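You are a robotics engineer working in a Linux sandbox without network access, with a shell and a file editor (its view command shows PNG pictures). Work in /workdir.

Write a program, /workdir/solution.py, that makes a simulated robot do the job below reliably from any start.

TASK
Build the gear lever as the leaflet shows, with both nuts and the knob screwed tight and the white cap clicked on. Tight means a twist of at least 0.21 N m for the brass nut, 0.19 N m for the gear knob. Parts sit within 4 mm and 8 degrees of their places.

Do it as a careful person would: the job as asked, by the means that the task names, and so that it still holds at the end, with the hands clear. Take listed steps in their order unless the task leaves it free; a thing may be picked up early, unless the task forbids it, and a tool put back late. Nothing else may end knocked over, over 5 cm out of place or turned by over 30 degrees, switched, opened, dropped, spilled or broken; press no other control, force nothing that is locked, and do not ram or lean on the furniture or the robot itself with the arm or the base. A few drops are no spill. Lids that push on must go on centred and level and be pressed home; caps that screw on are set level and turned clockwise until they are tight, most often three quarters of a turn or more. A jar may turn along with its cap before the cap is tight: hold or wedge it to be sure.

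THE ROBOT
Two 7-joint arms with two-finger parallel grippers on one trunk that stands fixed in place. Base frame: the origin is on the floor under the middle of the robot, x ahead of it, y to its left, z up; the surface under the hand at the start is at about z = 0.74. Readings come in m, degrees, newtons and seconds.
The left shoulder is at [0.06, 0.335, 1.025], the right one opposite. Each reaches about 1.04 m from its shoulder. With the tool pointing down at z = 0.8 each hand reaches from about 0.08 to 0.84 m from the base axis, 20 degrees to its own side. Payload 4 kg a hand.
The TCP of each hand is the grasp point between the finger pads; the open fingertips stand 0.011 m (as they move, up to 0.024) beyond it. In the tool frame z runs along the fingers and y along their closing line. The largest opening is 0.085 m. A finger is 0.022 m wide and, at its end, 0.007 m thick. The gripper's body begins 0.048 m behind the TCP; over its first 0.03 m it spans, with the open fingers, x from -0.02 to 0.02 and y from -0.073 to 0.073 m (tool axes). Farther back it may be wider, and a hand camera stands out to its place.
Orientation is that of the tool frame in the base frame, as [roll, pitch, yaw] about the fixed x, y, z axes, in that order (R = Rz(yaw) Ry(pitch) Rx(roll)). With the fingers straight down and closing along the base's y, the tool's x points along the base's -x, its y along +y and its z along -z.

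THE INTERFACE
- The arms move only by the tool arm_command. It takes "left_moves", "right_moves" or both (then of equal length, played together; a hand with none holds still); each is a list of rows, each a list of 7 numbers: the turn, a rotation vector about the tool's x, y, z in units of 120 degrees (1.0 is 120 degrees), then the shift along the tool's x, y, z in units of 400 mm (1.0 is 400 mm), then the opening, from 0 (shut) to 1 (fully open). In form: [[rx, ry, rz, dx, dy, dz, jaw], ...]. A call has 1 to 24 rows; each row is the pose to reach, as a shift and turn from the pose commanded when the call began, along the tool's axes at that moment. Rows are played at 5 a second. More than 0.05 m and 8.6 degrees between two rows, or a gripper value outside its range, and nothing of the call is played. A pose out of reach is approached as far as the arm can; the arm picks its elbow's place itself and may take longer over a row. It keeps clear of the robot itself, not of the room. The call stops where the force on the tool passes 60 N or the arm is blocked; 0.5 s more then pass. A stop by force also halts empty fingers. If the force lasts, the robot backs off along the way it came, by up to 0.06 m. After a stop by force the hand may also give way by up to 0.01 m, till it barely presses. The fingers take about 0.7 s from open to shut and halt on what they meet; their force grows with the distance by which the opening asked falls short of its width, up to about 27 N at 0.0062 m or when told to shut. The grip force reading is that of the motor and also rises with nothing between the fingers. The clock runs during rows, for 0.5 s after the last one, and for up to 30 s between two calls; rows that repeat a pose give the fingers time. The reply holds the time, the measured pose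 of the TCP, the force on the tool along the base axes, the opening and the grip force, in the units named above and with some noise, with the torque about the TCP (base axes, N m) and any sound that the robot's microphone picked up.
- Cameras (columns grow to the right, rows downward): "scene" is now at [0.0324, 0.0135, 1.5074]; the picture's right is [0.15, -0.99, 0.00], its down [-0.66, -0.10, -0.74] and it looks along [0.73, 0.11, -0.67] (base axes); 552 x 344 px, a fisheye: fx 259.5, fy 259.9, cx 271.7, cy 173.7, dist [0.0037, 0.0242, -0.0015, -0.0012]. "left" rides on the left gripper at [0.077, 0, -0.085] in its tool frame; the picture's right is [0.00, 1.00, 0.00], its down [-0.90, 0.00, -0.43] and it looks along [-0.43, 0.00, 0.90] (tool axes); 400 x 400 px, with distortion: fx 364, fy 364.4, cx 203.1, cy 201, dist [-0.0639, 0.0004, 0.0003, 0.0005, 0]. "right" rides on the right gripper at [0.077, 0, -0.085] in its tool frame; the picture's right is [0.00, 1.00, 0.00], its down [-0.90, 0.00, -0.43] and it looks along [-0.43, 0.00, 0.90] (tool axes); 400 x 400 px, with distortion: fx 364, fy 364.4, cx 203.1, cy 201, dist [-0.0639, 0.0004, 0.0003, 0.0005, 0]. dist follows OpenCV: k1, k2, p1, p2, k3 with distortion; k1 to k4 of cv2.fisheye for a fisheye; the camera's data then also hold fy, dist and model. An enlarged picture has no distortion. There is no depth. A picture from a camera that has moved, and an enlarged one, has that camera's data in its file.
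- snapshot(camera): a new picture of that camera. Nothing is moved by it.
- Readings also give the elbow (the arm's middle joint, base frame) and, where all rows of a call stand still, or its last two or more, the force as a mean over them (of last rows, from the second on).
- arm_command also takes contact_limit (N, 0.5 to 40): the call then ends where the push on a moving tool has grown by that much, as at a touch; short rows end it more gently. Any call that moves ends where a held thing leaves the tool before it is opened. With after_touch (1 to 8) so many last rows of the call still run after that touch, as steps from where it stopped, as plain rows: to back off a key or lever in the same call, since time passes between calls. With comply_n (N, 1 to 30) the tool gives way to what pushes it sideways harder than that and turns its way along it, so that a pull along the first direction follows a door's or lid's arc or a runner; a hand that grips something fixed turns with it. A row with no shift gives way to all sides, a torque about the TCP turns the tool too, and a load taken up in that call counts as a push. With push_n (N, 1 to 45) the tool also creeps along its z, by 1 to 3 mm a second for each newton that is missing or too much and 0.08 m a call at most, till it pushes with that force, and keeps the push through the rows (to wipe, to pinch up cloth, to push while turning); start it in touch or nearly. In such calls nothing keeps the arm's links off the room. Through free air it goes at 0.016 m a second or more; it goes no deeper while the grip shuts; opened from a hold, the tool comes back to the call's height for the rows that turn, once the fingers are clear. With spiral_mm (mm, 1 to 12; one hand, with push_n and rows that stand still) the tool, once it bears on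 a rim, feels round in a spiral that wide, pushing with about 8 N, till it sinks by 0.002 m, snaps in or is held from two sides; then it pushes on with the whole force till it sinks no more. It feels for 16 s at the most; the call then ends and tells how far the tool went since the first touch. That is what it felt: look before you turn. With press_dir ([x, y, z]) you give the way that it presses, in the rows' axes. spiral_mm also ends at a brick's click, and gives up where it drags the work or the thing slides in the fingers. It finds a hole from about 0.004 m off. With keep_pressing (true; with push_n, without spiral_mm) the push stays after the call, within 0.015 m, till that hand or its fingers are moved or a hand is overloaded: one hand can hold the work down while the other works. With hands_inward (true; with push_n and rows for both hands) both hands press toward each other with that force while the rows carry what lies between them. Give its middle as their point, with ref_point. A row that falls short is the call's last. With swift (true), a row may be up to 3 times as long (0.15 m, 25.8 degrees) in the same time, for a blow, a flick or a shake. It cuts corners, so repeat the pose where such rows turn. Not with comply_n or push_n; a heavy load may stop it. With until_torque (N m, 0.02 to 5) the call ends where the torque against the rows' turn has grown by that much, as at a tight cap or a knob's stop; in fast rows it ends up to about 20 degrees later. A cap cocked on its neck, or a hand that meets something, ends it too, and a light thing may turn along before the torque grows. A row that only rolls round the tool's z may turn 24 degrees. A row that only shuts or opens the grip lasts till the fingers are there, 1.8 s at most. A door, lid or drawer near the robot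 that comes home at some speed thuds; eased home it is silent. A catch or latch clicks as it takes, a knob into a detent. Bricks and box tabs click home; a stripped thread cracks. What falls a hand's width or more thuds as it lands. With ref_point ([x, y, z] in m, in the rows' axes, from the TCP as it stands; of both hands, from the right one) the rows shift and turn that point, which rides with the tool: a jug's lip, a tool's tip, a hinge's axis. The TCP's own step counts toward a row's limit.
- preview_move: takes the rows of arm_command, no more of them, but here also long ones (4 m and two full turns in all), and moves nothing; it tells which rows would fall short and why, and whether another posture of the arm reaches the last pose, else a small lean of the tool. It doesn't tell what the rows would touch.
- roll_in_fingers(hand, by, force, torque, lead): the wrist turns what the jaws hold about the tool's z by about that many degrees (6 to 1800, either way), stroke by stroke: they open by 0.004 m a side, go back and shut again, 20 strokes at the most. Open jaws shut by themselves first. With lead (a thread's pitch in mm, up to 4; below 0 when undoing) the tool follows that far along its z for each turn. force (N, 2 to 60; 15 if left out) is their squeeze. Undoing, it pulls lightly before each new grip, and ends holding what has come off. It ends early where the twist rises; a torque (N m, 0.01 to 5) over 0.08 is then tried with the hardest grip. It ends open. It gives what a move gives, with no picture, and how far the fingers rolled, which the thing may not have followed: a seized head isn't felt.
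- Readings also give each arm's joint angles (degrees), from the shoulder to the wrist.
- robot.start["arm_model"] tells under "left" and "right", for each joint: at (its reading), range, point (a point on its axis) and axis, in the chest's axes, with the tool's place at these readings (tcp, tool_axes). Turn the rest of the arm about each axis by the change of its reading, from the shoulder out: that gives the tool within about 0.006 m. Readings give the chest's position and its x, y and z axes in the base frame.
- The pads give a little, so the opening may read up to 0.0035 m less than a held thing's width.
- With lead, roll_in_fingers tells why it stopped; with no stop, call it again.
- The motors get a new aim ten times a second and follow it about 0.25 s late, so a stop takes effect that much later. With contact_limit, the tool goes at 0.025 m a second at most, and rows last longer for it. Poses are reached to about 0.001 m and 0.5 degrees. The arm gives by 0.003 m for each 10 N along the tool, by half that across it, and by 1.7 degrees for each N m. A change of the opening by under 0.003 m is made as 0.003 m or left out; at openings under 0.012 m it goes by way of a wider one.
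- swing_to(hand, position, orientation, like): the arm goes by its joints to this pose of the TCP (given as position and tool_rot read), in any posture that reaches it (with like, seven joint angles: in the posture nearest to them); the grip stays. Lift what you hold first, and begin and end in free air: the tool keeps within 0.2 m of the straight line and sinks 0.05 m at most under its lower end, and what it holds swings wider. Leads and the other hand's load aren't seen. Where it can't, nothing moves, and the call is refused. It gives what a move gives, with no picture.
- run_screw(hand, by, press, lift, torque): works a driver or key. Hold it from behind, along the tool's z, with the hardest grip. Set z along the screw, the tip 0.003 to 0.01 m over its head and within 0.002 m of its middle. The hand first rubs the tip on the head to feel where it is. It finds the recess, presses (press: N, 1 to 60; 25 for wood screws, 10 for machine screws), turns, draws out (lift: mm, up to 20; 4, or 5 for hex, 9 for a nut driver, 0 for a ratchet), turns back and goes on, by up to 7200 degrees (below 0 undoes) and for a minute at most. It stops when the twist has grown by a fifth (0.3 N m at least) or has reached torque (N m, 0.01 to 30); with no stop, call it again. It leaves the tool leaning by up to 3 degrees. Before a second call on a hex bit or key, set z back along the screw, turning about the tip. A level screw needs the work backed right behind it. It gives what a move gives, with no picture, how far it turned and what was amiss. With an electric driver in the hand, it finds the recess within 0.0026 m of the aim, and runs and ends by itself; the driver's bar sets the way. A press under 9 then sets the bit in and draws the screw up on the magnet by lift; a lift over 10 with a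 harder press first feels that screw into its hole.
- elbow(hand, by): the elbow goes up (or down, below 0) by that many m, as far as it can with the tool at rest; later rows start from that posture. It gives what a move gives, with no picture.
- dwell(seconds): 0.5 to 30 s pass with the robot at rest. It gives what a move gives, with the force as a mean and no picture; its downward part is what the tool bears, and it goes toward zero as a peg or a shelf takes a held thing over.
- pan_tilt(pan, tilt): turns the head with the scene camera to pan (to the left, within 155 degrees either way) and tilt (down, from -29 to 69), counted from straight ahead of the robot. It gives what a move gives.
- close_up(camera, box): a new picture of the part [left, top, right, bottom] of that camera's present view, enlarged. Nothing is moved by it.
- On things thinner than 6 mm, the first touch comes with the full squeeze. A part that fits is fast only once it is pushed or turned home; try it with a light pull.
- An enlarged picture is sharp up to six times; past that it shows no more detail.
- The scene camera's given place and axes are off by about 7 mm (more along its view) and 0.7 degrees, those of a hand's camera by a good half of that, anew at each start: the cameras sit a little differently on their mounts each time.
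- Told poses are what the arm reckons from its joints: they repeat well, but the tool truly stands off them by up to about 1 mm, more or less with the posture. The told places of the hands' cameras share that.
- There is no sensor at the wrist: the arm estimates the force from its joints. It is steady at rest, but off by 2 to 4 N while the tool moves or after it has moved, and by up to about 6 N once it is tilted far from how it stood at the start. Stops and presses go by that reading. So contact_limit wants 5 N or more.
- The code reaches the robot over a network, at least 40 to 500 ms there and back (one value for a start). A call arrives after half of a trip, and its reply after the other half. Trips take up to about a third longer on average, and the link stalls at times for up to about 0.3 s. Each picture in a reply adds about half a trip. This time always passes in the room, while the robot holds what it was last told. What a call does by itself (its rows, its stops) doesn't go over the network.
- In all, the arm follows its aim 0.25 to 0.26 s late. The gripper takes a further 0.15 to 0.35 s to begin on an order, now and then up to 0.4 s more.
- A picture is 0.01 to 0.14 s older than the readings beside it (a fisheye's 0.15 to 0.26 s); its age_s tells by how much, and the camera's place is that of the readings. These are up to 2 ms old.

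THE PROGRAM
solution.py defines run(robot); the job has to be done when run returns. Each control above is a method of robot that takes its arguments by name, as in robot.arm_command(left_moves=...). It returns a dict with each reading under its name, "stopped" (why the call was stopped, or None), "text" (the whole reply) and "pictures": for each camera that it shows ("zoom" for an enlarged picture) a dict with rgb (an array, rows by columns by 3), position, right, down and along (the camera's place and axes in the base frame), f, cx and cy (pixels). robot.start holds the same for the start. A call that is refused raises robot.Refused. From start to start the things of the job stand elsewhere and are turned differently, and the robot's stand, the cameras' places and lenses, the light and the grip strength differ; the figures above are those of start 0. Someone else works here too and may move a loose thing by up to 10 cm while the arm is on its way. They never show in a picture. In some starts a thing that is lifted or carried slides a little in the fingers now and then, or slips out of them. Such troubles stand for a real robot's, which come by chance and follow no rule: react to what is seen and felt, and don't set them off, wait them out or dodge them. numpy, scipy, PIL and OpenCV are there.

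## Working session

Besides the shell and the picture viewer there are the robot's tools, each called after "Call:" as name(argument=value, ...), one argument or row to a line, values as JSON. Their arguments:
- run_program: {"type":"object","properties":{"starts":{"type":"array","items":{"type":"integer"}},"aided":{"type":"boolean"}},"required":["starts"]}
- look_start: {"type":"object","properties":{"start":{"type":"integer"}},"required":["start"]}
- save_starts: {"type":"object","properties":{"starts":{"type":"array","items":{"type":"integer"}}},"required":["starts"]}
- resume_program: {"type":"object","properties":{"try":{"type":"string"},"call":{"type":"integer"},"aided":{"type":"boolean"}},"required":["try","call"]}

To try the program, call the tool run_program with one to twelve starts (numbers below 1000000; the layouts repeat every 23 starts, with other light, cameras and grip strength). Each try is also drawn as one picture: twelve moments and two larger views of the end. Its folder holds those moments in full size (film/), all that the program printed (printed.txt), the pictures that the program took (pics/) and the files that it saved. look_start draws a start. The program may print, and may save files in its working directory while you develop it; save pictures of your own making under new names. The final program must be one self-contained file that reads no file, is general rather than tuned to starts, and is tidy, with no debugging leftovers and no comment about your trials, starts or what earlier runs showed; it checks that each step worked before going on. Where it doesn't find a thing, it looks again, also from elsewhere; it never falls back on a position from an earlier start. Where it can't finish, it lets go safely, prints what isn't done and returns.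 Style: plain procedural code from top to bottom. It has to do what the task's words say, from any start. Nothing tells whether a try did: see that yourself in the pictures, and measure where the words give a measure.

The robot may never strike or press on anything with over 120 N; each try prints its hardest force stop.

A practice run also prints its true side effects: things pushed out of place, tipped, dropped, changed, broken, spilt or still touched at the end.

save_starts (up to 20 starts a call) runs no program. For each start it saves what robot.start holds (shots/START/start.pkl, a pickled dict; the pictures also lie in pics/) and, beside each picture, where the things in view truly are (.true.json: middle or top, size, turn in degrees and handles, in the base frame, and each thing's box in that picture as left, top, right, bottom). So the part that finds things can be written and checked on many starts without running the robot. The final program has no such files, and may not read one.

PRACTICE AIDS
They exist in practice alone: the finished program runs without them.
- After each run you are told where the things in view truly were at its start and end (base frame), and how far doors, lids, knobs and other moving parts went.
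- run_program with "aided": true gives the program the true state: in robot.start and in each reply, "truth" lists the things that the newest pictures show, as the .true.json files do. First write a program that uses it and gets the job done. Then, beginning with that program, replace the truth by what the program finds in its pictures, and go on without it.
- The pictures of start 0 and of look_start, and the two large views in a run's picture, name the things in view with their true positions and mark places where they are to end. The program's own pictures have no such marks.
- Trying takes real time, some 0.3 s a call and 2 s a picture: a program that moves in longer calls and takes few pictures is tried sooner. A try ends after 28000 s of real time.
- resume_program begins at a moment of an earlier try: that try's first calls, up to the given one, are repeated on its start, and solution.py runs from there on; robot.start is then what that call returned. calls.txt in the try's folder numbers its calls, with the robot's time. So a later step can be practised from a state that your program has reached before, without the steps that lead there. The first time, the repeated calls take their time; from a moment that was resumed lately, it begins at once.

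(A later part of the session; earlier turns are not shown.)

Call:
run_program(
  starts=[30,3,2,5,8,10,9,7],
  aided=true,
)

```text
start 30: the program ran to its end; ended at 706 s after 443 calls; force stops 0; side effects: none; picture: runs/026_start30/film.png
truly, at the start (base frame, m): lever housing middle [0.602, -0.124, 0.792], turned 103.0 degrees; gear lever middle [0.757, 0.282, 0.752], turned 31.0 degrees; cream ball seat middle [0.534, 0.061, 0.759], turned -92.0 degrees; blue ball seat middle [0.611, 0.229, 0.759], turned -16.0 degrees; rubber cushion middle [0.514, 0.233, 0.754], turned -77.0 degrees; cover plate middle [0.675, 0.094, 0.766], turned -92.0 degrees; cover spacer middle [0.622, 0.032, 0.768], turned -150.0 degrees; cover spacer middle [0.62, 0.094, 0.768], turned -144.0 degrees; lever boot middle [0.583, -0.29, 0.766], turned 85.0 degrees; reverse collar middle [0.581, -0.433, 0.758], turned -87.0 degrees; collar spring middle [0.691, -0.436, 0.759], turned -175.0 degrees; brass nut middle [0.704, -0.288, 0.757], turned -126.0 degrees; brass nut middle [0.54, -0.35, 0.757], turned 101.0 degrees; gear knob middle [0.686, -0.365, 0.77], turned -90.0 degrees; gate cap middle [0.643, -0.464, 0.755], turned -57.0 degrees; first yellow parts board middle [0.606, 0.134, 0.755], turned -92.0 degrees
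truly, at the end (base frame, m): lever housing middle [0.602, -0.127, 0.792], turned 102.0 degrees; gear lever middle [0.757, 0.282, 0.752], turned 31.0 degrees; cream ball seat middle [0.534, 0.061, 0.759], turned -92.0 degrees; blue ball seat middle [0.611, 0.229, 0.759], turned -16.0 degrees; rubber cushion middle [0.514, 0.233, 0.754], turned -77.0 degrees; cover plate middle [0.675, 0.094, 0.766], turned -92.0 degrees; cover spacer middle [0.622, 0.032, 0.768], turned -150.0 degrees; cover spacer middle [0.62, 0.094, 0.768], turned -144.0 degrees; lever boot middle [0.583, -0.29, 0.766], turned 85.0 degrees; reverse collar middle [0.581, -0.433, 0.758], turned -87.0 degrees; brass nut middle [0.704, -0.288, 0.757], turned -126.0 degrees; brass nut middle [0.613, -0.18, 0.835], turned 149.0 degrees; gear knob middle [0.686, -0.365, 0.77], turned -90.0 degrees; gate cap middle [0.643, -0.464, 0.755], turned -57.0 degrees; blue work t-shirt middle [0.654, 0.458, 0.788], its own corners (two of the hem, then the upper outer ends) [[0.67, 0.482, 0.81], [0.564, 0.432, 0.745], [0.64, 0.474, 0.745], [0.718, 0.34, 0.745]], the middle of its top edge [0.669, 0.412, 0.75], 13% lying open; second yellow parts board middle [0.608, -0.405, 0.751], turned -90.0 degrees
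Trouble: the nut is no longer where it was.
The gear lever is built.

start 3: the program ran to its end; ended at 1251 s after 777 calls; force stops 0; side effects: none; picture: runs/026_start3/film.png
truly, at the start (base frame, m): lever housing middle [0.645, 0.041, 0.792], turned -159.0 degrees; gear lever middle [0.74, 0.369, 0.826], turned -85.0 degrees; cream ball seat middle [0.665, 0.381, 0.759], turned 74.0 degrees; blue ball seat middle [0.665, 0.174, 0.759], turned 28.0 degrees; rubber cushion middle [0.596, 0.351, 0.754], turned -85.0 degrees; cover plate middle [0.745, 0.271, 0.765], turned -4.0 degrees; cover spacer middle [0.652, 0.252, 0.768], turned 175.0 degrees; lever boot middle [0.577, -0.235, 0.766], turned 47.0 degrees; reverse collar middle [0.603, -0.32, 0.758], turned -125.0 degrees; collar spring middle [0.752, -0.325, 0.759], turned -3.0 degrees; brass nut middle [0.606, -0.12, 0.754], turned 0.0 degrees; brass nut middle [0.782, -0.222, 0.752], turned -29.0 degrees; gear knob middle [0.761, -0.099, 0.76], turned -85.0 degrees; gate cap middle [0.768, -0.281, 0.755], turned -141.0 degrees; second yellow parts board middle [0.658, -0.255, 0.751], turned -90.0 degrees; first yellow parts board middle [0.672, 0.283, 0.755], turned -85.0 degrees
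truly, at the end (base frame, m): lever housing middle [0.609, 0.044, 0.792], turned -167.0 degrees; gear lever middle [0.74, 0.369, 0.826], turned -85.0 degrees; cream ball seat middle [0.665, 0.381, 0.759], turned 74.0 degrees; blue ball seat middle [0.665, 0.174, 0.759], turned 28.0 degrees; rubber cushion middle [0.596, 0.351, 0.754], turned -85.0 degrees; cover plate middle [0.745, 0.271, 0.765], turned -4.0 degrees; cover spacer middle [0.652, 0.252, 0.768], turned 175.0 degrees; lever boot middle [0.577, -0.235, 0.766], turned 47.0 degrees; reverse collar middle [0.603, -0.32, 0.758], turned -125.0 degrees; brass nut middle [0.556, 0.031, 0.835], turned -8.0 degrees; brass nut middle [0.512, -0.015, 0.747], turned -39.0 degrees; gear knob middle [0.761, -0.099, 0.76], turned -85.0 degrees; gate cap middle [0.768, -0.281, 0.755], turned -141.0 degrees; first yellow parts board middle [0.672, 0.283, 0.755], turned -85.0 degrees; second yellow parts board middle [0.658, -0.255, 0.751], turned -90.0 degrees; gear lever leaflet middle [0.932, 0.0, 0.873], turned -90.0 degrees
Trouble: the left hand was stopped: stopped in row 7 (left hand): the held thing left the tool; the commanded pose is now the measured one.
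Trouble: the left hand fell short of its aim.
Trouble: the housing was not where it had been.

start 2: the program ran to its end; ended at 723 s after 364 calls; force stops 0; side effects: none; picture: runs/026_start2/film.png
truly, at the start (base frame, m): lever housing middle [0.678, -0.061, 0.792], turned 175.0 degrees; gear lever middle [0.732, 0.174, 0.762], turned 158.0 degrees; cream ball seat middle [0.663, 0.123, 0.759], turned -94.0 degrees; blue ball seat middle [0.668, 0.198, 0.759], turned -94.0 degrees; rubber cushion middle [0.756, 0.286, 0.754], turned -150.0 degrees; cover plate middle [0.663, 0.278, 0.763], turned 169.0 degrees; cover spacer middle [0.774, 0.161, 0.768], turned -27.0 degrees; cover spacer middle [0.796, 0.103, 0.768], turned -175.0 degrees; lever boot middle [0.83, -0.367, 0.764], turned 47.0 degrees; reverse collar middle [0.741, -0.349, 0.758], turned -161.0 degrees; collar spring middle [0.665, -0.286, 0.759], turned 12.0 degrees; brass nut middle [0.637, -0.243, 0.757], turned 33.0 degrees; brass nut middle [0.633, -0.345, 0.757], turned -90.0 degrees; gear knob middle [0.784, -0.24, 0.77], turned 151.0 degrees; gate cap middle [0.739, -0.411, 0.755], turned -52.0 degrees; first yellow parts board middle [0.738, 0.194, 0.755], turned -94.0 degrees
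truly, at the end (base frame, m): lever housing middle [0.678, -0.061, 0.792], turned 175.0 degrees; gear lever middle [0.678, -0.06, 0.832], turned 175.0 degrees; cream ball seat middle [0.678, -0.061, 0.787], turned -116.0 degrees; blue ball seat middle [0.668, 0.198, 0.759], turned -94.0 degrees; rubber cushion middle [0.756, 0.286, 0.754], turned -150.0 degrees; cover plate middle [0.663, 0.278, 0.763], turned 169.0 degrees; cover spacer middle [0.774, 0.162, 0.768], turned -27.0 degrees; cover spacer middle [0.796, 0.103, 0.768], turned -175.0 degrees; lever boot middle [0.83, -0.367, 0.764], turned 47.0 degrees; reverse collar middle [0.741, -0.349, 0.758], turned -161.0 degrees; brass nut middle [0.637, -0.243, 0.757], turned 33.0 degrees; brass nut middle [0.633, -0.345, 0.757], turned -90.0 degrees; gear knob middle [0.784, -0.24, 0.77], turned 151.0 degrees; gate cap middle [0.739, -0.411, 0.755], turned -52.0 degrees; second yellow parts board middle [0.708, -0.355, 0.751], turned -90.0 degrees; blue work t-shirt middle [0.754, 0.507, 0.788], its own corners (two of the hem, then the upper outer ends) [[0.77, 0.531, 0.811], [0.664, 0.481, 0.745], [0.74, 0.524, 0.745], [0.818, 0.39, 0.745]], the middle of its top edge [0.769, 0.462, 0.75], 13% lying open
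Trouble: TEST DROP.
Trouble: TEST DROP.
The gear lever is built.

start 5: the program ran to its end; ended at 429 s after 288 calls; force stops 1, the hardest at 69 N; side effects: none; picture: runs/026_start5/film.png
truly, at the start (base frame, m): lever housing middle [0.634, 0.072, 0.792], turned -24.0 degrees; gear lever middle [0.718, 0.414, 0.826], turned -93.0 degrees; cream ball seat middle [0.566, 0.267, 0.759], turned -93.0 degrees; blue ball seat middle [0.638, 0.442, 0.759], turned -75.0 degrees; rubber cushion middle [0.573, 0.417, 0.754], turned -93.0 degrees; cover plate middle [0.708, 0.297, 0.766], turned -93.0 degrees; cover spacer middle [0.601, 0.36, 0.768], turned 49.0 degrees; cover spacer middle [0.645, 0.377, 0.768], turned -77.0 degrees; lever boot middle [0.64, -0.158, 0.766], turned -134.0 degrees; reverse collar middle [0.706, -0.212, 0.758], turned -7.0 degrees; brass nut middle [0.597, -0.086, 0.757], turned 61.0 degrees; gear knob middle [0.744, -0.103, 0.77], turned 42.0 degrees; first yellow parts board middle [0.64, 0.338, 0.755], turned -93.0 degrees; folded work t-shirt middle [0.687, -0.494, 0.769], turned -89.0 degrees; folded work t-shirt middle [0.704, -0.489, 0.749], turned -91.0 degrees
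truly, at the end (base frame, m): lever housing middle [0.634, 0.072, 0.792], turned -23.0 degrees; gear lever middle [0.486, 0.202, 0.752], turned -42.0 degrees; cream ball seat middle [0.634, 0.071, 0.787], turned -95.0 degrees; blue ball seat middle [0.638, 0.442, 0.759], turned -74.0 degrees; rubber cushion middle [0.574, 0.417, 0.754], turned -93.0 degrees; cover plate middle [0.708, 0.297, 0.766], turned -93.0 degrees; cover spacer middle [0.601, 0.36, 0.768], turned 50.0 degrees; cover spacer middle [0.645, 0.377, 0.768], turned -77.0 degrees; lever boot middle [0.64, -0.158, 0.766], turned -134.0 degrees; reverse collar middle [0.706, -0.212, 0.758], turned -7.0 degrees; brass nut middle [0.763, -0.169, 0.757], turned -153.0 degrees; brass nut middle [0.597, -0.086, 0.757], turned 61.0 degrees; gear knob middle [0.744, -0.103, 0.77], turned 42.0 degrees; gate cap middle [0.769, -0.248, 0.753], turned -82.0 degrees; first yellow parts board middle [0.64, 0.338, 0.755], turned -93.0 degrees; second yellow parts board middle [0.652, -0.194, 0.751], turned -94.0 degrees
Trouble: TEST DROP.
Trouble: the right hand fell short of its aim.
Trouble: the right hand fell short of its aim.
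Trouble: the right hand fell short of its aim.
Trouble: the right hand fell short of its aim.
Trouble: the right hand fell short of its aim.
Trouble: the right hand fell short of its aim.
Trouble: the right hand fell short of its aim.
Trouble: the right hand fell short of its aim.
Trouble: the right hand fell short of its aim.
Given up, as it went wrong again and again. Not done: lever, blue seat, cushion, spacer, spacer, plate, nut, nut, boot, collar, spring, knob, cap.

start 8: the program ran to its end; ended at 649 s after 364 calls; force stops 0; side effects: none; picture: runs/026_start8/film.png
truly, at the start (base frame, m): lever housing middle [0.644, 0.043, 0.792], turned -17.0 degrees; gear lever middle [0.697, 0.275, 0.764], turned 172.0 degrees; cream ball seat middle [0.573, 0.207, 0.759], turned -94.0 degrees; blue ball seat middle [0.578, 0.282, 0.759], turned -94.0 degrees; rubber cushion middle [0.664, 0.33, 0.754], turned 93.0 degrees; cover plate middle [0.708, 0.174, 0.762], turned 179.0 degrees; cover spacer middle [0.621, 0.328, 0.768], turned 81.0 degrees; cover spacer middle [0.637, 0.425, 0.748], turned 177.0 degrees; lever boot middle [0.616, -0.235, 0.766], turned -167.0 degrees; reverse collar middle [0.736, -0.15, 0.758], turned 89.0 degrees; collar spring middle [0.583, -0.33, 0.759], turned -90.0 degrees; brass nut middle [0.678, -0.125, 0.752], turned 93.0 degrees; brass nut middle [0.657, -0.332, 0.757], turned 176.0 degrees; gear knob middle [0.696, -0.258, 0.77], turned -45.0 degrees; gate cap middle [0.758, -0.328, 0.755], turned -92.0 degrees; second yellow parts board middle [0.658, -0.255, 0.751], turned -90.0 degrees
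truly, at the end (base frame, m): lever housing middle [0.644, 0.043, 0.792], turned -17.0 degrees; gear lever middle [0.644, 0.043, 0.832], turned -18.0 degrees; cream ball seat middle [0.644, 0.043, 0.787], turned -144.0 degrees; blue ball seat middle [0.644, 0.043, 0.804], turned -77.0 degrees; rubber cushion middle [0.645, 0.043, 0.817], turned 143.0 degrees; cover plate middle [0.708, 0.174, 0.762], turned 179.0 degrees; cover spacer middle [0.621, 0.328, 0.768], turned 81.0 degrees; cover spacer middle [0.637, 0.425, 0.748], turned 177.0 degrees; lever boot middle [0.616, -0.235, 0.766], turned -167.0 degrees; reverse collar middle [0.736, -0.15, 0.758], turned 89.0 degrees; collar spring middle [0.583, -0.33, 0.759], turned -90.0 degrees; brass nut middle [0.678, -0.125, 0.752], turned 93.0 degrees; brass nut middle [0.657, -0.332, 0.757], turned 176.0 degrees; gear knob middle [0.696, -0.258, 0.77], turned -45.0 degrees; gate cap middle [0.758, -0.328, 0.755], turned -92.0 degrees; second yellow parts board middle [0.658, -0.255, 0.751], turned -90.0 degrees
Trouble: TEST DROP.
Trouble: TEST DROP.
The gear lever is built.

start 10: the program ran to its end; ended at 792 s after 352 calls; force stops 0; side effects: none; picture: runs/026_start10/film.png
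truly, at the start (base frame, m): lever housing middle [0.609, -0.025, 0.792], turned -168.0 degrees; gear lever middle [0.606, 0.209, 0.762], turned 29.0 degrees; cream ball seat middle [0.536, 0.164, 0.759], turned -90.0 degrees; blue ball seat middle [0.727, 0.325, 0.756], turned -95.0 degrees; rubber cushion middle [0.538, 0.287, 0.754], turned 10.0 degrees; cover plate middle [0.676, 0.202, 0.766], turned -90.0 degrees; cover spacer middle [0.624, 0.257, 0.768], turned 59.0 degrees; cover spacer middle [0.732, 0.175, 0.758], turned -104.0 degrees; lever boot middle [0.619, -0.198, 0.766], turned -89.0 degrees; reverse collar middle [0.555, -0.178, 0.758], turned -76.0 degrees; collar spring middle [0.671, -0.211, 0.759], turned 101.0 degrees; brass nut middle [0.611, -0.337, 0.757], turned -57.0 degrees; brass nut middle [0.525, -0.298, 0.757], turned -28.0 degrees; gear knob middle [0.801, -0.2, 0.76], turned 112.0 degrees; gate cap middle [0.698, -0.304, 0.755], turned -28.0 degrees; first yellow parts board middle [0.606, 0.24, 0.755], turned -90.0 degrees
truly, at the end (base frame, m): lever housing middle [0.609, -0.025, 0.792], turned -168.0 degrees; gear lever middle [0.606, 0.209, 0.762], turned 29.0 degrees; cream ball seat middle [0.536, 0.164, 0.759], turned -90.0 degrees; blue ball seat middle [0.727, 0.325, 0.756], turned -95.0 degrees; rubber cushion middle [0.538, 0.287, 0.754], turned 10.0 degrees; cover plate middle [0.676, 0.202, 0.766], turned -90.0 degrees; cover spacer middle [0.662, -0.013, 0.803], turned 173.0 degrees; cover spacer middle [0.555, -0.037, 0.803], turned -137.0 degrees; lever boot middle [0.619, -0.198, 0.766], turned -89.0 degrees; reverse collar middle [0.555, -0.178, 0.758], turned -76.0 degrees; brass nut middle [0.611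, -0.337, 0.757], turned -57.0 degrees; brass nut middle [0.525, -0.298, 0.757], turned -28.0 degrees; gear knob middle [0.801, -0.2, 0.76], turned 112.0 degrees; gate cap middle [0.698, -0.304, 0.755], turned -28.0 degrees; blue work t-shirt middle [0.654, 0.557, 0.788], its own corners (two of the hem, then the upper outer ends) [[0.67, 0.581, 0.811], [0.564, 0.531, 0.745], [0.64, 0.574, 0.745], [0.718, 0.439, 0.745]], the middle of its top edge [0.669, 0.511, 0.75], 13% lying open; second yellow parts board middle [0.616, -0.273, 0.751], turned -89.0 degrees
Trouble: TEST DROP.
Trouble: the spacer is not to be found.
Trouble: TEST DROP.
The gear lever is built.

start 9: the program ran to its end; ended at 1251 s after 674 calls; force stops 0; side effects: none; picture: runs/026_start9/film.png
truly, at the start (base frame, m): lever housing middle [0.642, -0.086, 0.792], turned -90.0 degrees; gear lever middle [0.679, 0.096, 0.756], turned -7.0 degrees; cream ball seat middle [0.588, 0.12, 0.759], turned -90.0 degrees; blue ball seat middle [0.588, 0.195, 0.759], turned -90.0 degrees; rubber cushion middle [0.644, 0.255, 0.754], turned -91.0 degrees; cover plate middle [0.727, 0.122, 0.766], turned -89.0 degrees; cover spacer middle [0.802, 0.085, 0.748], turned 91.0 degrees; cover spacer middle [0.615, 0.048, 0.748], turned -179.0 degrees; lever boot middle [0.639, -0.222, 0.763], turned -160.0 degrees; reverse collar middle [0.766, -0.411, 0.758], turned -170.0 degrees; collar spring middle [0.566, -0.394, 0.759], turned 143.0 degrees; brass nut middle [0.582, -0.312, 0.757], turned -31.0 degrees; brass nut middle [0.634, -0.373, 0.757], turned -78.0 degrees; gear knob middle [0.75, -0.261, 0.77], turned 102.0 degrees; gate cap middle [0.694, -0.407, 0.755],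 turned -153.0 degrees; second yellow parts board middle [0.658, -0.355, 0.751], turned -90.0 degrees
truly, at the end (base frame, m): lever housing middle [0.642, -0.086, 0.792], turned -90.0 degrees; gear lever middle [0.641, -0.085, 0.832], turned -90.0 degrees; cream ball seat middle [0.641, -0.085, 0.787], turned -127.0 degrees; blue ball seat middle [0.588, 0.195, 0.759], turned -90.0 degrees; rubber cushion middle [0.644, 0.255, 0.754], turned -91.0 degrees; cover plate middle [0.68, -0.125, 0.777], turned 173.0 degrees; cover spacer middle [0.641, -0.14, 0.803], turned 65.0 degrees; cover spacer middle [0.642, -0.032, 0.803], turned -140.0 degrees; lever boot middle [0.639, -0.222, 0.763], turned -160.0 degrees; reverse collar middle [0.766, -0.411, 0.758], turned -170.0 degrees; brass nut middle [0.582, -0.312, 0.757], turned -31.0 degrees; brass nut middle [0.634, -0.373, 0.757], turned -78.0 degrees; gear knob middle [0.75, -0.261, 0.77], turned 102.0 degrees; gate cap middle [0.694, -0.407, 0.755], turned -153.0 degrees; second yellow parts board middle [0.658, -0.355, 0.751], turned -90.0 degrees; gear lever leaflet middle [0.938, -0.165, 0.873], turned -91.0 degrees
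Trouble: TEST DROP.
Trouble: TEST DROP.
Trouble: the plate is not to be found.
Trouble: the plate is not to be found.

start 7: the program ran to its end; ended at 1222 s after 600 calls; force stops 0; side effects: none; picture: runs/026_start7/film.png
truly, at the start (base frame, m): lever housing middle [0.602, -0.124, 0.792], turned 103.0 degrees; gear lever middle [0.757, 0.282, 0.752], turned 31.0 degrees; cream ball seat middle [0.534, 0.061, 0.759], turned -92.0 degrees; blue ball seat middle [0.611, 0.229, 0.759], turned -16.0 degrees; rubber cushion middle [0.514, 0.233, 0.754], turned -77.0 degrees; cover plate middle [0.675, 0.094, 0.766], turned -92.0 degrees; cover spacer middle [0.622, 0.032, 0.768], turned -150.0 degrees; cover spacer middle [0.62, 0.094, 0.768], turned -144.0 degrees; lever boot middle [0.583, -0.29, 0.766], turned 85.0 degrees; reverse collar middle [0.581, -0.433, 0.758], turned -87.0 degrees; collar spring middle [0.691, -0.436, 0.759], turned -175.0 degrees; brass nut middle [0.704, -0.288, 0.757], turned -126.0 degrees; brass nut middle [0.54, -0.35, 0.757], turned 101.0 degrees; gear knob middle [0.686, -0.365, 0.77], turned -90.0 degrees; gate cap middle [0.643, -0.464, 0.755], turned -57.0 degrees; second yellow parts board middle [0.608, -0.405, 0.751], turned -90.0 degrees
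truly, at the end (base frame, m): lever housing middle [0.602, -0.124, 0.792], turned 103.0 degrees; gear lever middle [0.602, -0.124, 0.832], turned -78.0 degrees; cream ball seat middle [0.602, -0.124, 0.787], turned -99.0 degrees; blue ball seat middle [0.611, 0.229, 0.759], turned -16.0 degrees; rubber cushion middle [0.514, 0.233, 0.754], turned -77.0 degrees; cover plate middle [0.675, 0.094, 0.766], turned -92.0 degrees; cover spacer middle [0.622, 0.032, 0.768], turned -150.0 degrees; cover spacer middle [0.62, 0.094, 0.768], turned -144.0 degrees; lever boot middle [0.583, -0.29, 0.766], turned 85.0 degrees; reverse collar middle [0.581, -0.433, 0.758], turned -87.0 degrees; brass nut middle [0.704, -0.288, 0.757], turned -126.0 degrees; brass nut middle [0.54, -0.35, 0.757], turned 101.0 degrees; gear knob middle [0.602, -0.124, 0.915], turned -83.0 degrees; gate cap middle [0.602, -0.125, 0.935], turned -140.0 degrees; blue work t-shirt middle [0.654, 0.458, 0.788], its own corners (two of the hem, then the upper outer ends) [[0.67, 0.482, 0.81], [0.564, 0.432, 0.745], [0.64, 0.474, 0.745], [0.718, 0.34, 0.745]], the middle of its top edge [0.669, 0.412, 0.75], 13% lying open; second yellow parts board middle [0.608, -0.405, 0.751], turned -90.0 degrees
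Trouble: TEST DROP.
Trouble: the knob is not to be found.
Trouble: TEST DROP.
The gear lever is built.
```

```bash
cd /workdir; for k in 30 3; do grep -A200 " work " runs/026_start$k/log.txt | grep -v "elbow\|arm_command" | cut -c1-170 | head -75; echo; done
```

```text
 114  188   work right sweep 90 lean 0 [20.7 43.6 10.8 72.1 -8.4 65.  94.1]
 115  190   feel short 0.0 dz 0.3
 213  353 light (-46.0, 836.0) (6.2, 28.1, [1.4, 1.5, 0.8], None)
 217  358 light (-128.0, 835.0) (5.8, 27.6, [0.7, 1.7, -0.8], None)
 221  364 light (166.0, 835.0) (7.1, 28.1, [-2.3, 1.9, 1.1], None)
 225  369 light (161.0, 835.0) (5.9, 28.1, [-2.9, 1.1, 0.1], None)
 233  380 open 0.024 (160.0, 835.0) (12.1, 28.1, [-0.5, 0.2, 0.0], None)
 237  387 open 0.024 (159.0, 835.0) (10.9, 27.6, [-3.5, 1.5, -0.4], None)
 241  394 open 0.024 (158.0, 835.0) (11.8, 27.6, [-2.4, 0.1, 1.7], None)
 245  399 open 0.0225 (157.0, 835.0) (16.5, 27.6, [-1.0, 1.4, 0.9], None)
 249  404 open 0.0225 (156.0, 835.0) (14.2, 27.6, [-1.7, 1.5, 0.8], None)
 253  411 open 0.0225 (156.0, 835.0) (15.6, 27.6, [-2.1, 1.6, 0.4], None)
 257  418 open 0 (155.0, 835.0) (20.3, 27.6, [-1.6, 1.2, 2.3], None)
 261  424 open 0 (155.0, 835.0) (20.9, 27.6, [-1.8, 0.6, 2.0], None)
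 265  430 open 0 (154.0, 835.0) (20.8, 27.6, [-1.5, 1.2, 0.9], None)
 269  435 open 0 (154.0, 835.0) (21.0, 27.6, [-1.2, 2.5, 0.7], None)
 273  441 open 0 (154.0, 835.0) (21.2, 27.6, [-1.6, 0.4, -0.9], None)
 289  466 plain [154.0, 154.0, 154.0, 153.0]
 293  473 slow (153.0, 835.0) (20.6, 27.6, [-0.1, 1.5, 0.1], None)
 297  480 slow (153.0, 835.0) (21.3, 27.6, [-1.4, 1.6, -0.4], None)
 301  487 slow (153.0, 835.0) (20.5, 27.6, [0.4, 0.2, -0.7], None)
 321  514 plain [153.0, 153.0, 153.0, 153.0]
 325  522 closing (153.0, 835.0) (20.7, 27.6, [-0.7, 0.7, 0.1], None)
 329  529 closing (153.0, 835.0) (20.6, 27.6, [-0.1, 1.1, 0.0], None)
 333  537 closing (153.0, 835.0) (20.8, 27.6, [-1.5, 0.6, -1.4], None)
 353  567 plain [153.0, 152.0, 152.0, 152.0]
 357  573 tiltx (152.0, 835.0) (20.8, 28.1, [-2.3, -0.3, -0.7], None)
 361  579 tiltx (152.0, 835.0) (21.2, 28.1, [-0.5, 1.0, 0.7], None)
 365  586 tiltx (152.0, 835.0) (20.5, 27.6, [0.8, 0.7, -0.6], None)
 381  610 plain [152.0, 151.0, 151.0, 150.0]
 382  617 time_s: 616.9
left_position: [0.4199, 0.4599, 1.0197]
left_tool_rot: [179.9, -0.3, 20.0]
left_contact_force: [-0.9, -2.2, -0.5]
left_mean force: [-0.9, -2.1, -0.42]
left_torque: [0.31, 0.03, -0.1]
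lef
 389  623 roll (150.0, 835.0) (0.0, 41.5, [0.1, -0.5, 0.3], None)
 390  630 time_s: 629.8
left_position: [0.4199, 0.4598, 1.0197]
left_tool_rot: [179.9, -0.3, 20.0]
left_contact_force: [-0.5, -1.3, -0.3]
left_mean force: [-0.48, -1.54, -0.26]
left_torque: [0.18, 0.09, -0.12]

 397  636 roll (150.0, 835.0) (0.1, 41.5, [-0.4, 0.9, 0.5], None)
 398  643 time_s: 642.8
left_position: [0.4198, 0.4599, 1.0197]
left_tool_rot: [179.9, -0.3, 20.0]
left_contact_force: [-1.1, -0.7, -0.5]
left_mean force: [-0.97, -0.66, -0.49]
left_torque: [0.17, 0.02, -0.22]

 401  645 roll (150.0, 835.0) (0.0, 41.5, [-0.3, -0.5, 1.3], None)
 419  669 plain [150.0, 150.0, 150.0, 150.0]
 425  676 off14 (149.0, 835.0) (17.7, 0.0, [-0.8, 1.4, 0.6], 'stopped in row 7 (right hand): the held thing left the tool;')
 433  690 off14 (149.0, 835.0) (16.9, 0.0, [-2.0, 0.3, 0.7], 'stopped in row 5 (right hand): the held thing left the tool;')
 440  698 off14 (149.0, 835.0) (16.9, 0.0, [-0.3, 2.3, -0.1], 'stopped in row 5 (right hand): the held thing left the tool;')
 441  699 PRINT The gear lever is built.
 443  706 END cpu 160 MB 431

 176  343   work left sweep 90 lean 0 [ 34.1  49.8  10.   59.3  -8.1  71.6 -45.8]
 177  346   feel short 0.0 dz 0.5
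 267  496 light (-150.0, 836.0) (4.5, 27.6, [-4.1, -1.8, -0.6], None)
 275  505 light (122.0, 835.0) (5.0, 27.6, [-3.1, -3.0, -0.2], None)
 283  514 light (42.0, 835.0) (4.3, 27.6, [-3.1, -1.0, -0.5], None)
 291  524 light (16.0, 835.0) (4.7, 27.6, [-1.9, -3.9, 0.3], None)
 295  530 open 0.024 (13.0, 835.0) (8.2, 27.6, [-2.0, -3.1, 0.1], None)
 299  536 open 0.024 (11.0, 835.0) (9.0, 27.6, [-5.7, -2.0, 0.2], None)
 303  542 open 0.024 (10.0, 835.0) (9.1, 27.6, [-3.7, -3.3, 0.0], None)
 307  548 open 0.0225 (9.0, 835.0) (11.1, 27.9, [-2.7, -4.3, -0.1], None)
 311  554 open 0.0225 (8.0, 835.0) (13.8, 27.9, [-3.0, -4.0, 0.5], None)
 315  560 open 0.0225 (8.0, 835.0) (10.9, 27.9, [-4.3, -3.5, -0.9], None)
 319  566 open 0 (7.0, 835.0) (22.5, 27.9, [-2.3, -3.9, 0.5], None)
 323  571 open 0 (7.0, 835.0) (22.9, 27.9, [-3.5, -3.0, -1.4], None)
 327  578 open 0 (7.0, 835.0) (23.4, 27.9, [-4.6, -2.8, 0.2], None)
 334  587 open 0 (7.0, 835.0) (22.4, 27.9, [-3.9, -1.5, 0.4], None)
 338  593 open 0 (7.0, 835.0) (22.6, 27.9, [-3.0, -2.6, -0.1], None)
 360  623 plain [7.0, 7.0, 7.0, 7.0]
 364  630 tilty (7.0, 835.0) (22.9, 27.9, [1.1, -2.4, -0.8], None)
 368  636 tilty (7.0, 835.0) (22.5, 27.9, [0.7, -3.0, 0.5], None)
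 372  642 tilty (7.0, 835.0) (22.3, 27.9, [3.9, -2.2, 0.0], None)
 392  668 plain [7.0, 7.0, 7.0, 7.0]
 396  675 sidey (7.0, 835.0) (22.3, 27.9, [-0.6, -3.5, -0.5], None)
 400  681 sidey (7.0, 835.0) (22.7, 27.9, [-1.6, -3.2, 0.1], None)
 404  687 sidey (7.0, 835.0) (22.7, 27.9, [-1.7, -1.7, 0.0], None)
 428  718 plain [7.0, 7.0, 7.0, 6.0]
 432  725 tiltx (6.0, 835.0) (22.7, 27.9, [0.6, -3.0, -0.4], None)
 436  732 tiltx (6.0, 835.0) (22.9, 27.9, [0.5, -2.0, -0.3], None)
 440  738 tiltx (6.0, 835.0) (22.9, 27.9, [-0.7, -2.1, -1.0], None)
 456  760 plain [6.0, 6.0, 6.0, 6.0]
 463  770 off12 (5.0, 835.0) (19.0, 0.0, [0.0, -0.5, -0.7], 'stopped in row 7 (left hand): the held thing left the tool; ')
 472  780 off12 (5.0, 835.0) (18.2, 0.0, [1.4, 0.7, -0.9], 'stopped in row 5 (left hand): the held thing left the tool; ')
 480  790 off12 (5.0, 835.0) (18.5, 0.0, [1.8, 0.6, -0.8], 'stopped in row 5 (left hand): the held thing left the tool; ')
 504  821 plain [6.0, 6.0, 5.0, -5.0]
 508  826   feel short 0.0 dz -1.0
 511  833   ARRIVE the left hand fell short of its aim ['glide', 'rise', 'top', 'tighten', 'build_in'] miss [0 -2 9] [0. 0. 0.] from [ 46.5  59.2  39.   65.  -36.6  66.7 
        62.03973088,  7.70492729]]))
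 511  833 PRINT Trouble: the left hand fell short of its aim.
 516  841   fit32 find_housing housing 0.07 moved [0.0 -0.7 -0.0] [-0.   0.  -1.2] err[36.0 -1.0] yaw 21.7/-165.0
 516  841  search
 560  874 stock ['second board', 'first board', 'tray', 'leaflet', 'shirts', 'housing'] [('collar', '[603 -319 759]'), ('plate', '[747 271 764]'), ('lever', '[743 369 824
 560  874 PRINT Trouble: the housing was not where it had been.
 563  911   fit33 find_housing housing 0.57 moved [0.3 0.0 -0.0] [0.  0.  0.1] err[1.5 -0.3] yaw 14.7/-165.0
 567  916   work left sweep 90 lean 0 [ 39.1  45.5  16.5  69.1 -13.   67.4 -36.7]
 568  918   feel short 0.0 dz 0.4
 662 1081 light (-8.0, 835.0) (4.4, 27.6, [-4.3, -3.0, -0.3], None)
 666 1086 light (-8.0, 835.0) (5.1, 27.6, [-5.4, -0.9, 0.0], None)
 670 1092 light (-8.0, 835.0) (5.0, 27.6, [-3.9, -1.6, -0.4], None)
 674 1098 light (-8.0, 835.0) (4.1, 27.6, [-4.5, -1.1, -1.4], None)
 678 1105 open 0.024 (-8.0, 835.0) (8.7, 27.6, [-5.6, -2.1, 1.7], None)
 682 1111 open 0.024 (-8.0, 835.0) (8.1, 27.6, [-4.4, -1.6, 0.0], None)
 686 1118 open 0.024 (-8.0, 835.0) (9.8, 27.6, [-4.9, -2.0, 0.1], None)
 690 1124 open 0.0225 (-8.0, 835.0) (13.9, 27.6, [-5.0, -1.3, 0.0], None)
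 694 1130 open 0.0225 (-8.0, 835.0) (13.4, 27.6, [-4.2, -2.3, -1.1], None)
 698 1136 open 0.0225 (-8.0, 835.0) (12.4, 27.6, [-3.4, -2.5, 0.1], None)
 702 1142 open 0 (-8.0, 835.0) (22.4, 27.6, [-4.7, -1.6, -0.8], None)
 706 1148 open 0 (-8.0, 835.0) (22.6, 27.6, [-4.4, -1.2, -1.8], None)
 710 1154 open 0 (-8.0, 835.0) (22.8, 27.6, [-4.2, -2.7, -1.1], None)
 714 1160 open 0 (-8.0, 835.0) (23.0, 27.6, [-4.8, -3.0, -1.5], None)
 718 1167 open 0 (-8.0, 835.0) (22.7, 27.6, [-4.6, -2.6, -0.9], None)
 734 1189 plain [-8.0, -8.0, -8.0, -8.0]
 738 1195 tilty (-8.0, 835.0) (22.7, 27.6, [0.2, -1.4, -1.4], None)
 742 1201 tilty (-8.0, 835.0) (23.4, 27.6, [0.3, -2.5, -1.8], None)
 750 1212 tilty (-8.0, 835.0) (22.3, 27.6, [1.6, -2.2, -0.7], None)
 770 1239 plain [-8.0, -8.0, -8.0, -8.0]
 774 1246 sidey (-8.0, 835.0) (23.3, 27.6, [-3.1, -2.7, -1.2], None)
 776 1250 END cpu 247 MB 469
```

```bash
cd /workdir && grep -A60 "TEST DROP" runs/026_start5/log.txt | grep -v " elbow " | awk '!(/measure_grip/ && last==$1) {print} {last=/measure_grip/?$1:-1}' | cut -c1-420 | head -40
```

```text
 154  272 PRINT Trouble: TEST DROP.
 158  276   ARRIVE the right hand fell short of its aim ['reach_for', 'park', 'travel', 'look_round', 'housing_views'] miss [-112 -553 40] [ -43.   26. -114.] from [65.2 50.8 -1.4 63.7 46.9 68.6 15.6] to [64.8 47.  -2.  61.9 45.9 72.7 19.6] goal [420 -400 1020] [ 0.  0. -1.] (array([0.]), array([[-37.68359108,  11.29653067, -33.09721503, 100.72818433,
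          6.54069177,  69.89275223, -17.16009702]]))
 160  279   ARRIVE the right hand fell short of its aim ['reach_for', 'park', 'travel', 'look_round', 'housing_views'] miss [22 -559 189] [ -43.   26. -114.] from [64.8 47.  -2.  61.9 45.9 72.7 19.6] to [54.1 61.   1.1 61.1 49.8 54.7 18. ] goal [420 -400 1020] [ 0.  0. -1.] (array([0.]), array([[-37.68359108,  11.29653067, -33.09721503, 100.72818433,
          6.54069177,  69.89275223, -17.16009702]]))
 161  282     arm_command right {} stopped in row 5 (right hand): the arm was blocked (hand on the other arm); the commanded pose is now the measured one [] [628.4 113.2 917.8] [0.0, 0.5, 1.5]
 161  282   ARRIVE the right hand was stopped: stopped in row 5 (right hand): t ['reach_for', 'park', 'travel', 'look_round', 'housing_views'] miss [20 -554 102] [ -45.   21. -116.] from [54.1 61.   1.1 61.1 49.8 54.7 18. ] to [53.4 56.8 -1.4 52.9 45.9 67.6 31.4] goal [420 -400 1020] [ 0.  0. -1.] (array([0.]), array([[-37.68359108,  11.29653067, -33.09721503, 100.72818433,
          6.54069177,  69.89275223, -17.16009702]]))
 162  283   ARRIVE the right hand fell short of its aim ['reach_for', 'park', 'travel', 'look_round', 'housing_views'] miss [12 -554 62] [ -47.   18. -118.] from [53.4 56.8 -1.4 52.9 45.9 67.6 31.4] to [54.1 56.3 -2.1 46.3 44.5 75.4 38.2] goal [420 -400 1020] [-0. -0. -1.] (array([0.]), array([[-37.683591  ,  11.29653069, -33.09721498, 100.7281843 ,
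          6.54069181,  69.89275227, -17.16009706]]))
 163  284   ARRIVE the right hand fell short of its aim ['reach_for', 'park', 'travel', 'look_round', 'housing_views'] miss [12 -554 62] [ -47.   18. -118.] from [54.1 56.3 -2.1 46.3 44.5 75.4 38.2] to [54.1 56.4 -2.1 46.2 44.5 75.4 38.3] goal [420 -400 1020] [-0. -0. -1.] (array([0.]), array([[-37.683591  ,  11.29653069, -33.09721498, 100.7281843 ,
          6.54069181,  69.89275227, -17.16009706]]))
 164  285   ARRIVE the right hand fell short of its aim ['reach_for', 'park', 'travel', 'look_round', 'housing_views'] miss [12 -554 62] [ -47.   18. -118.] from [54.1 56.4 -2.1 46.2 44.5 75.4 38.3] to [54.1 56.4 -2.1 46.2 44.5 75.4 38.3] goal [420 -400 1020] [-0. -0. -1.] (array([0.]), array([[-37.683591  ,  11.29653069, -33.09721498, 100.7281843 ,
          6.54069181,  69.89275227, -17.16009706]]))
 165  286   ARRIVE the right hand fell short of its aim ['reach_for', 'park', 'travel', 'look_round', 'housing_views'] miss [12 -554 62] [ -47.   18. -118.] from [54.1 56.4 -2.1 46.2 44.5 75.4 38.3] to [54.1 56.4 -2.1 46.2 44.5 75.5 38.3] goal [420 -400 1020] [-0. -0. -1.] (array([0.]), array([[-37.683591  ,  11.29653069, -33.09721498, 100.7281843 ,
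          6.54069181,  69.89275227, -17.16009706]]))
 166  287   ARRIVE the right hand fell short of its aim ['reach_for', 'park', 'travel', 'look_round', 'housing_views'] miss [12 -554 62] [ -47.   18. -118.] from [54.1 56.4 -2.1 46.2 44.5 75.5 38.3] to [54.1 56.4 -2.1 46.2 44.5 75.5 38.3] goal [420 -400 1020] [-0. -0. -1.] (array([0.]), array([[-37.683591  ,  11.29653069, -33.09721498, 100.7281843 ,
          6.54069181,  69.89275227, -17.16009706]]))
 167  288   ARRIVE the right hand fell short of its aim ['reach_for', 'park', 'travel', 'look_round', 'housing_views'] miss [12 -554 62] [ -47.   18. -118.] from [54.1 56.4 -2.1 46.2 44.5 75.5 38.3] to [54.1 56.4 -2.1 46.2 44.5 75.5 38.3] goal [420 -400 1020] [-0. -0. -1.] (array([0.]), array([[-37.683591  ,  11.29653069, -33.09721498, 100.7281843 ,
          6.54069181,  69.89275227, -17.16009706]]))
 167  288   no views shows
 168  289   ARRIVE the right hand fell short of its aim ['reach_for', 'park', 'travel', 'look_round', 'housing_views'] miss [12 -554 62] [ -47.   18. -118.] from [54.1 56.4 -2.1 46.2 44.5 75.5 38.3] to [54.1 56.4 -2.1 46.2 44.5 75.5 38.3] goal [420 -400 1020] [-0. -0. -1.] (array([0.]), array([[-37.683591  ,  11.29653069, -33.09721498, 100.7281843 ,
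          6.54069181,  69.89275227, -17.16009706]]))
 169  290   ARRIVE the right hand fell short of its aim ['reach_for', 'park', 'travel', 'look_round', 'housing_views'] miss [12 -554 62] [ -47.   18. -118.] from [54.1 56.4 -2.1 46.2 44.5 75.5 38.3] to [54.1 56.4 -2.1 46.2 44.5 75.4 38.3] goal [420 -400 1020] [-0. -0. -1.] (array([0.]), array([[-37.683591  ,  11.29653069, -33.09721498, 100.7281843 ,
          6.54069181,  69.89275227, -17.16009706]]))
 170  291   ARRIVE the right hand fell short of its aim ['reach_for', 'park', 'travel', 'look_round', 'housing_views'] miss [12 -554 62] [ -47.   18. -118.] from [54.1 56.4 -2.1 46.2 44.5 75.4 38.3] to [54.1 56.4 -2.1 46.2 44.5 75.4 38.3] goal [420 -400 1020] [-0. -0. -1.] (array([0.]), array([[-37.683591  ,  11.29653069, -33.09721498, 100.7281843 ,
          6.54069181,  69.89275227, -17.16009706]]))
 171  292   ARRIVE the right hand fell short of its aim ['reach_for', 'park', 'travel', 'look_round', 'housing_views'] miss [12 -554 62] [ -47.   18. -118.] from [54.1 56.4 -2.1 46.2 44.5 75.4 38.3] to [54.1 56.4 -2.1 46.2 44.5 75.4 38.3] goal [420 -400 1020] [-0. -0. -1.] (array([0.]), array([[-37.683591  ,  11.29653069, -33.09721498, 100.7281843 ,
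          6.54069181,  69.89275227, -17.16009706]]))
 172  293   ARRIVE the right hand fell short of its aim ['reach_for', 'park', 'travel', 'look_round', 'housing_views'] miss [12 -554 62] [ -47.   18. -118.] from [54.1 56.4 -2.1 46.2 44.5 75.4 38.3] to [54.1 56.4 -2.1 46.2 44.5 75.4 38.3] goal [420 -400 1020] [-0. -0. -1.] (array([0.]), array([[-37.683591  ,  11.29653069, -33.09721498, 100.7281843 ,
          6.54069181,  69.89275227, -17.16009706]]))
 173  294   ARRIVE the right hand fell short of its aim ['reach_for', 'park', 'travel', 'look_round', 'housing_views'] miss [12 -554 62] [ -47.   18. -118.] from [54.1 56.4 -2.1 46.2 44.5 75.4 38.3] to [54.1 56.4 -2.1 46.2 44.5 75.4 38.3] goal [420 -400 1020] [-0. -0. -1.] (array([0.]), array([[-37.683591  ,  11.29653069, -33.09721498, 100.7281843 ,
          6.54069181,  69.89275227, -17.16009706]]))
 173  294   fit26 fallen lever 0 []
 173  294  search
 174  297   ARRIVE the right hand fell short of its aim ['reach_for', 'park', 'travel', 'survey', 'search'] miss [12 -554 62] [ -47.   18. -118.] from [54.1 56.4 -2.1 46.2 44.5 75.4 38.3] to [54.1 56.4 -2.1 46.2 44.5 75.4 38.3] goal [420 -400 1020] [-0. -0. -1.] (array([0.]), array([[-37.683591  ,  11.29653069, -33.09721498, 100.7281843 ,
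          6.54069181,  69.89275227, -17.16009706]]))
 174  297 PRINT Trouble: the right hand fell short of its aim.
 175  298   ARRIVE the right hand fell short of its aim ['reach_for', 'park', 'travel', 'look_round', 'housing_views'] miss [12 -554 62] [ -47.   18. -118.] from [54.1 56.4 -2.1 46.2 44.5 75.4 38.3] to [54.1 56.4 -2.1 46.2 44.5 75.4 38.3] goal [420 -400 1020] [-0. -0. -1.] (array([0.]), array([[-37.683591  ,  11.29653069, -33.09721498, 100.7281843 ,
          6.54069181,  69.89275227, -17.16009706]]))
```

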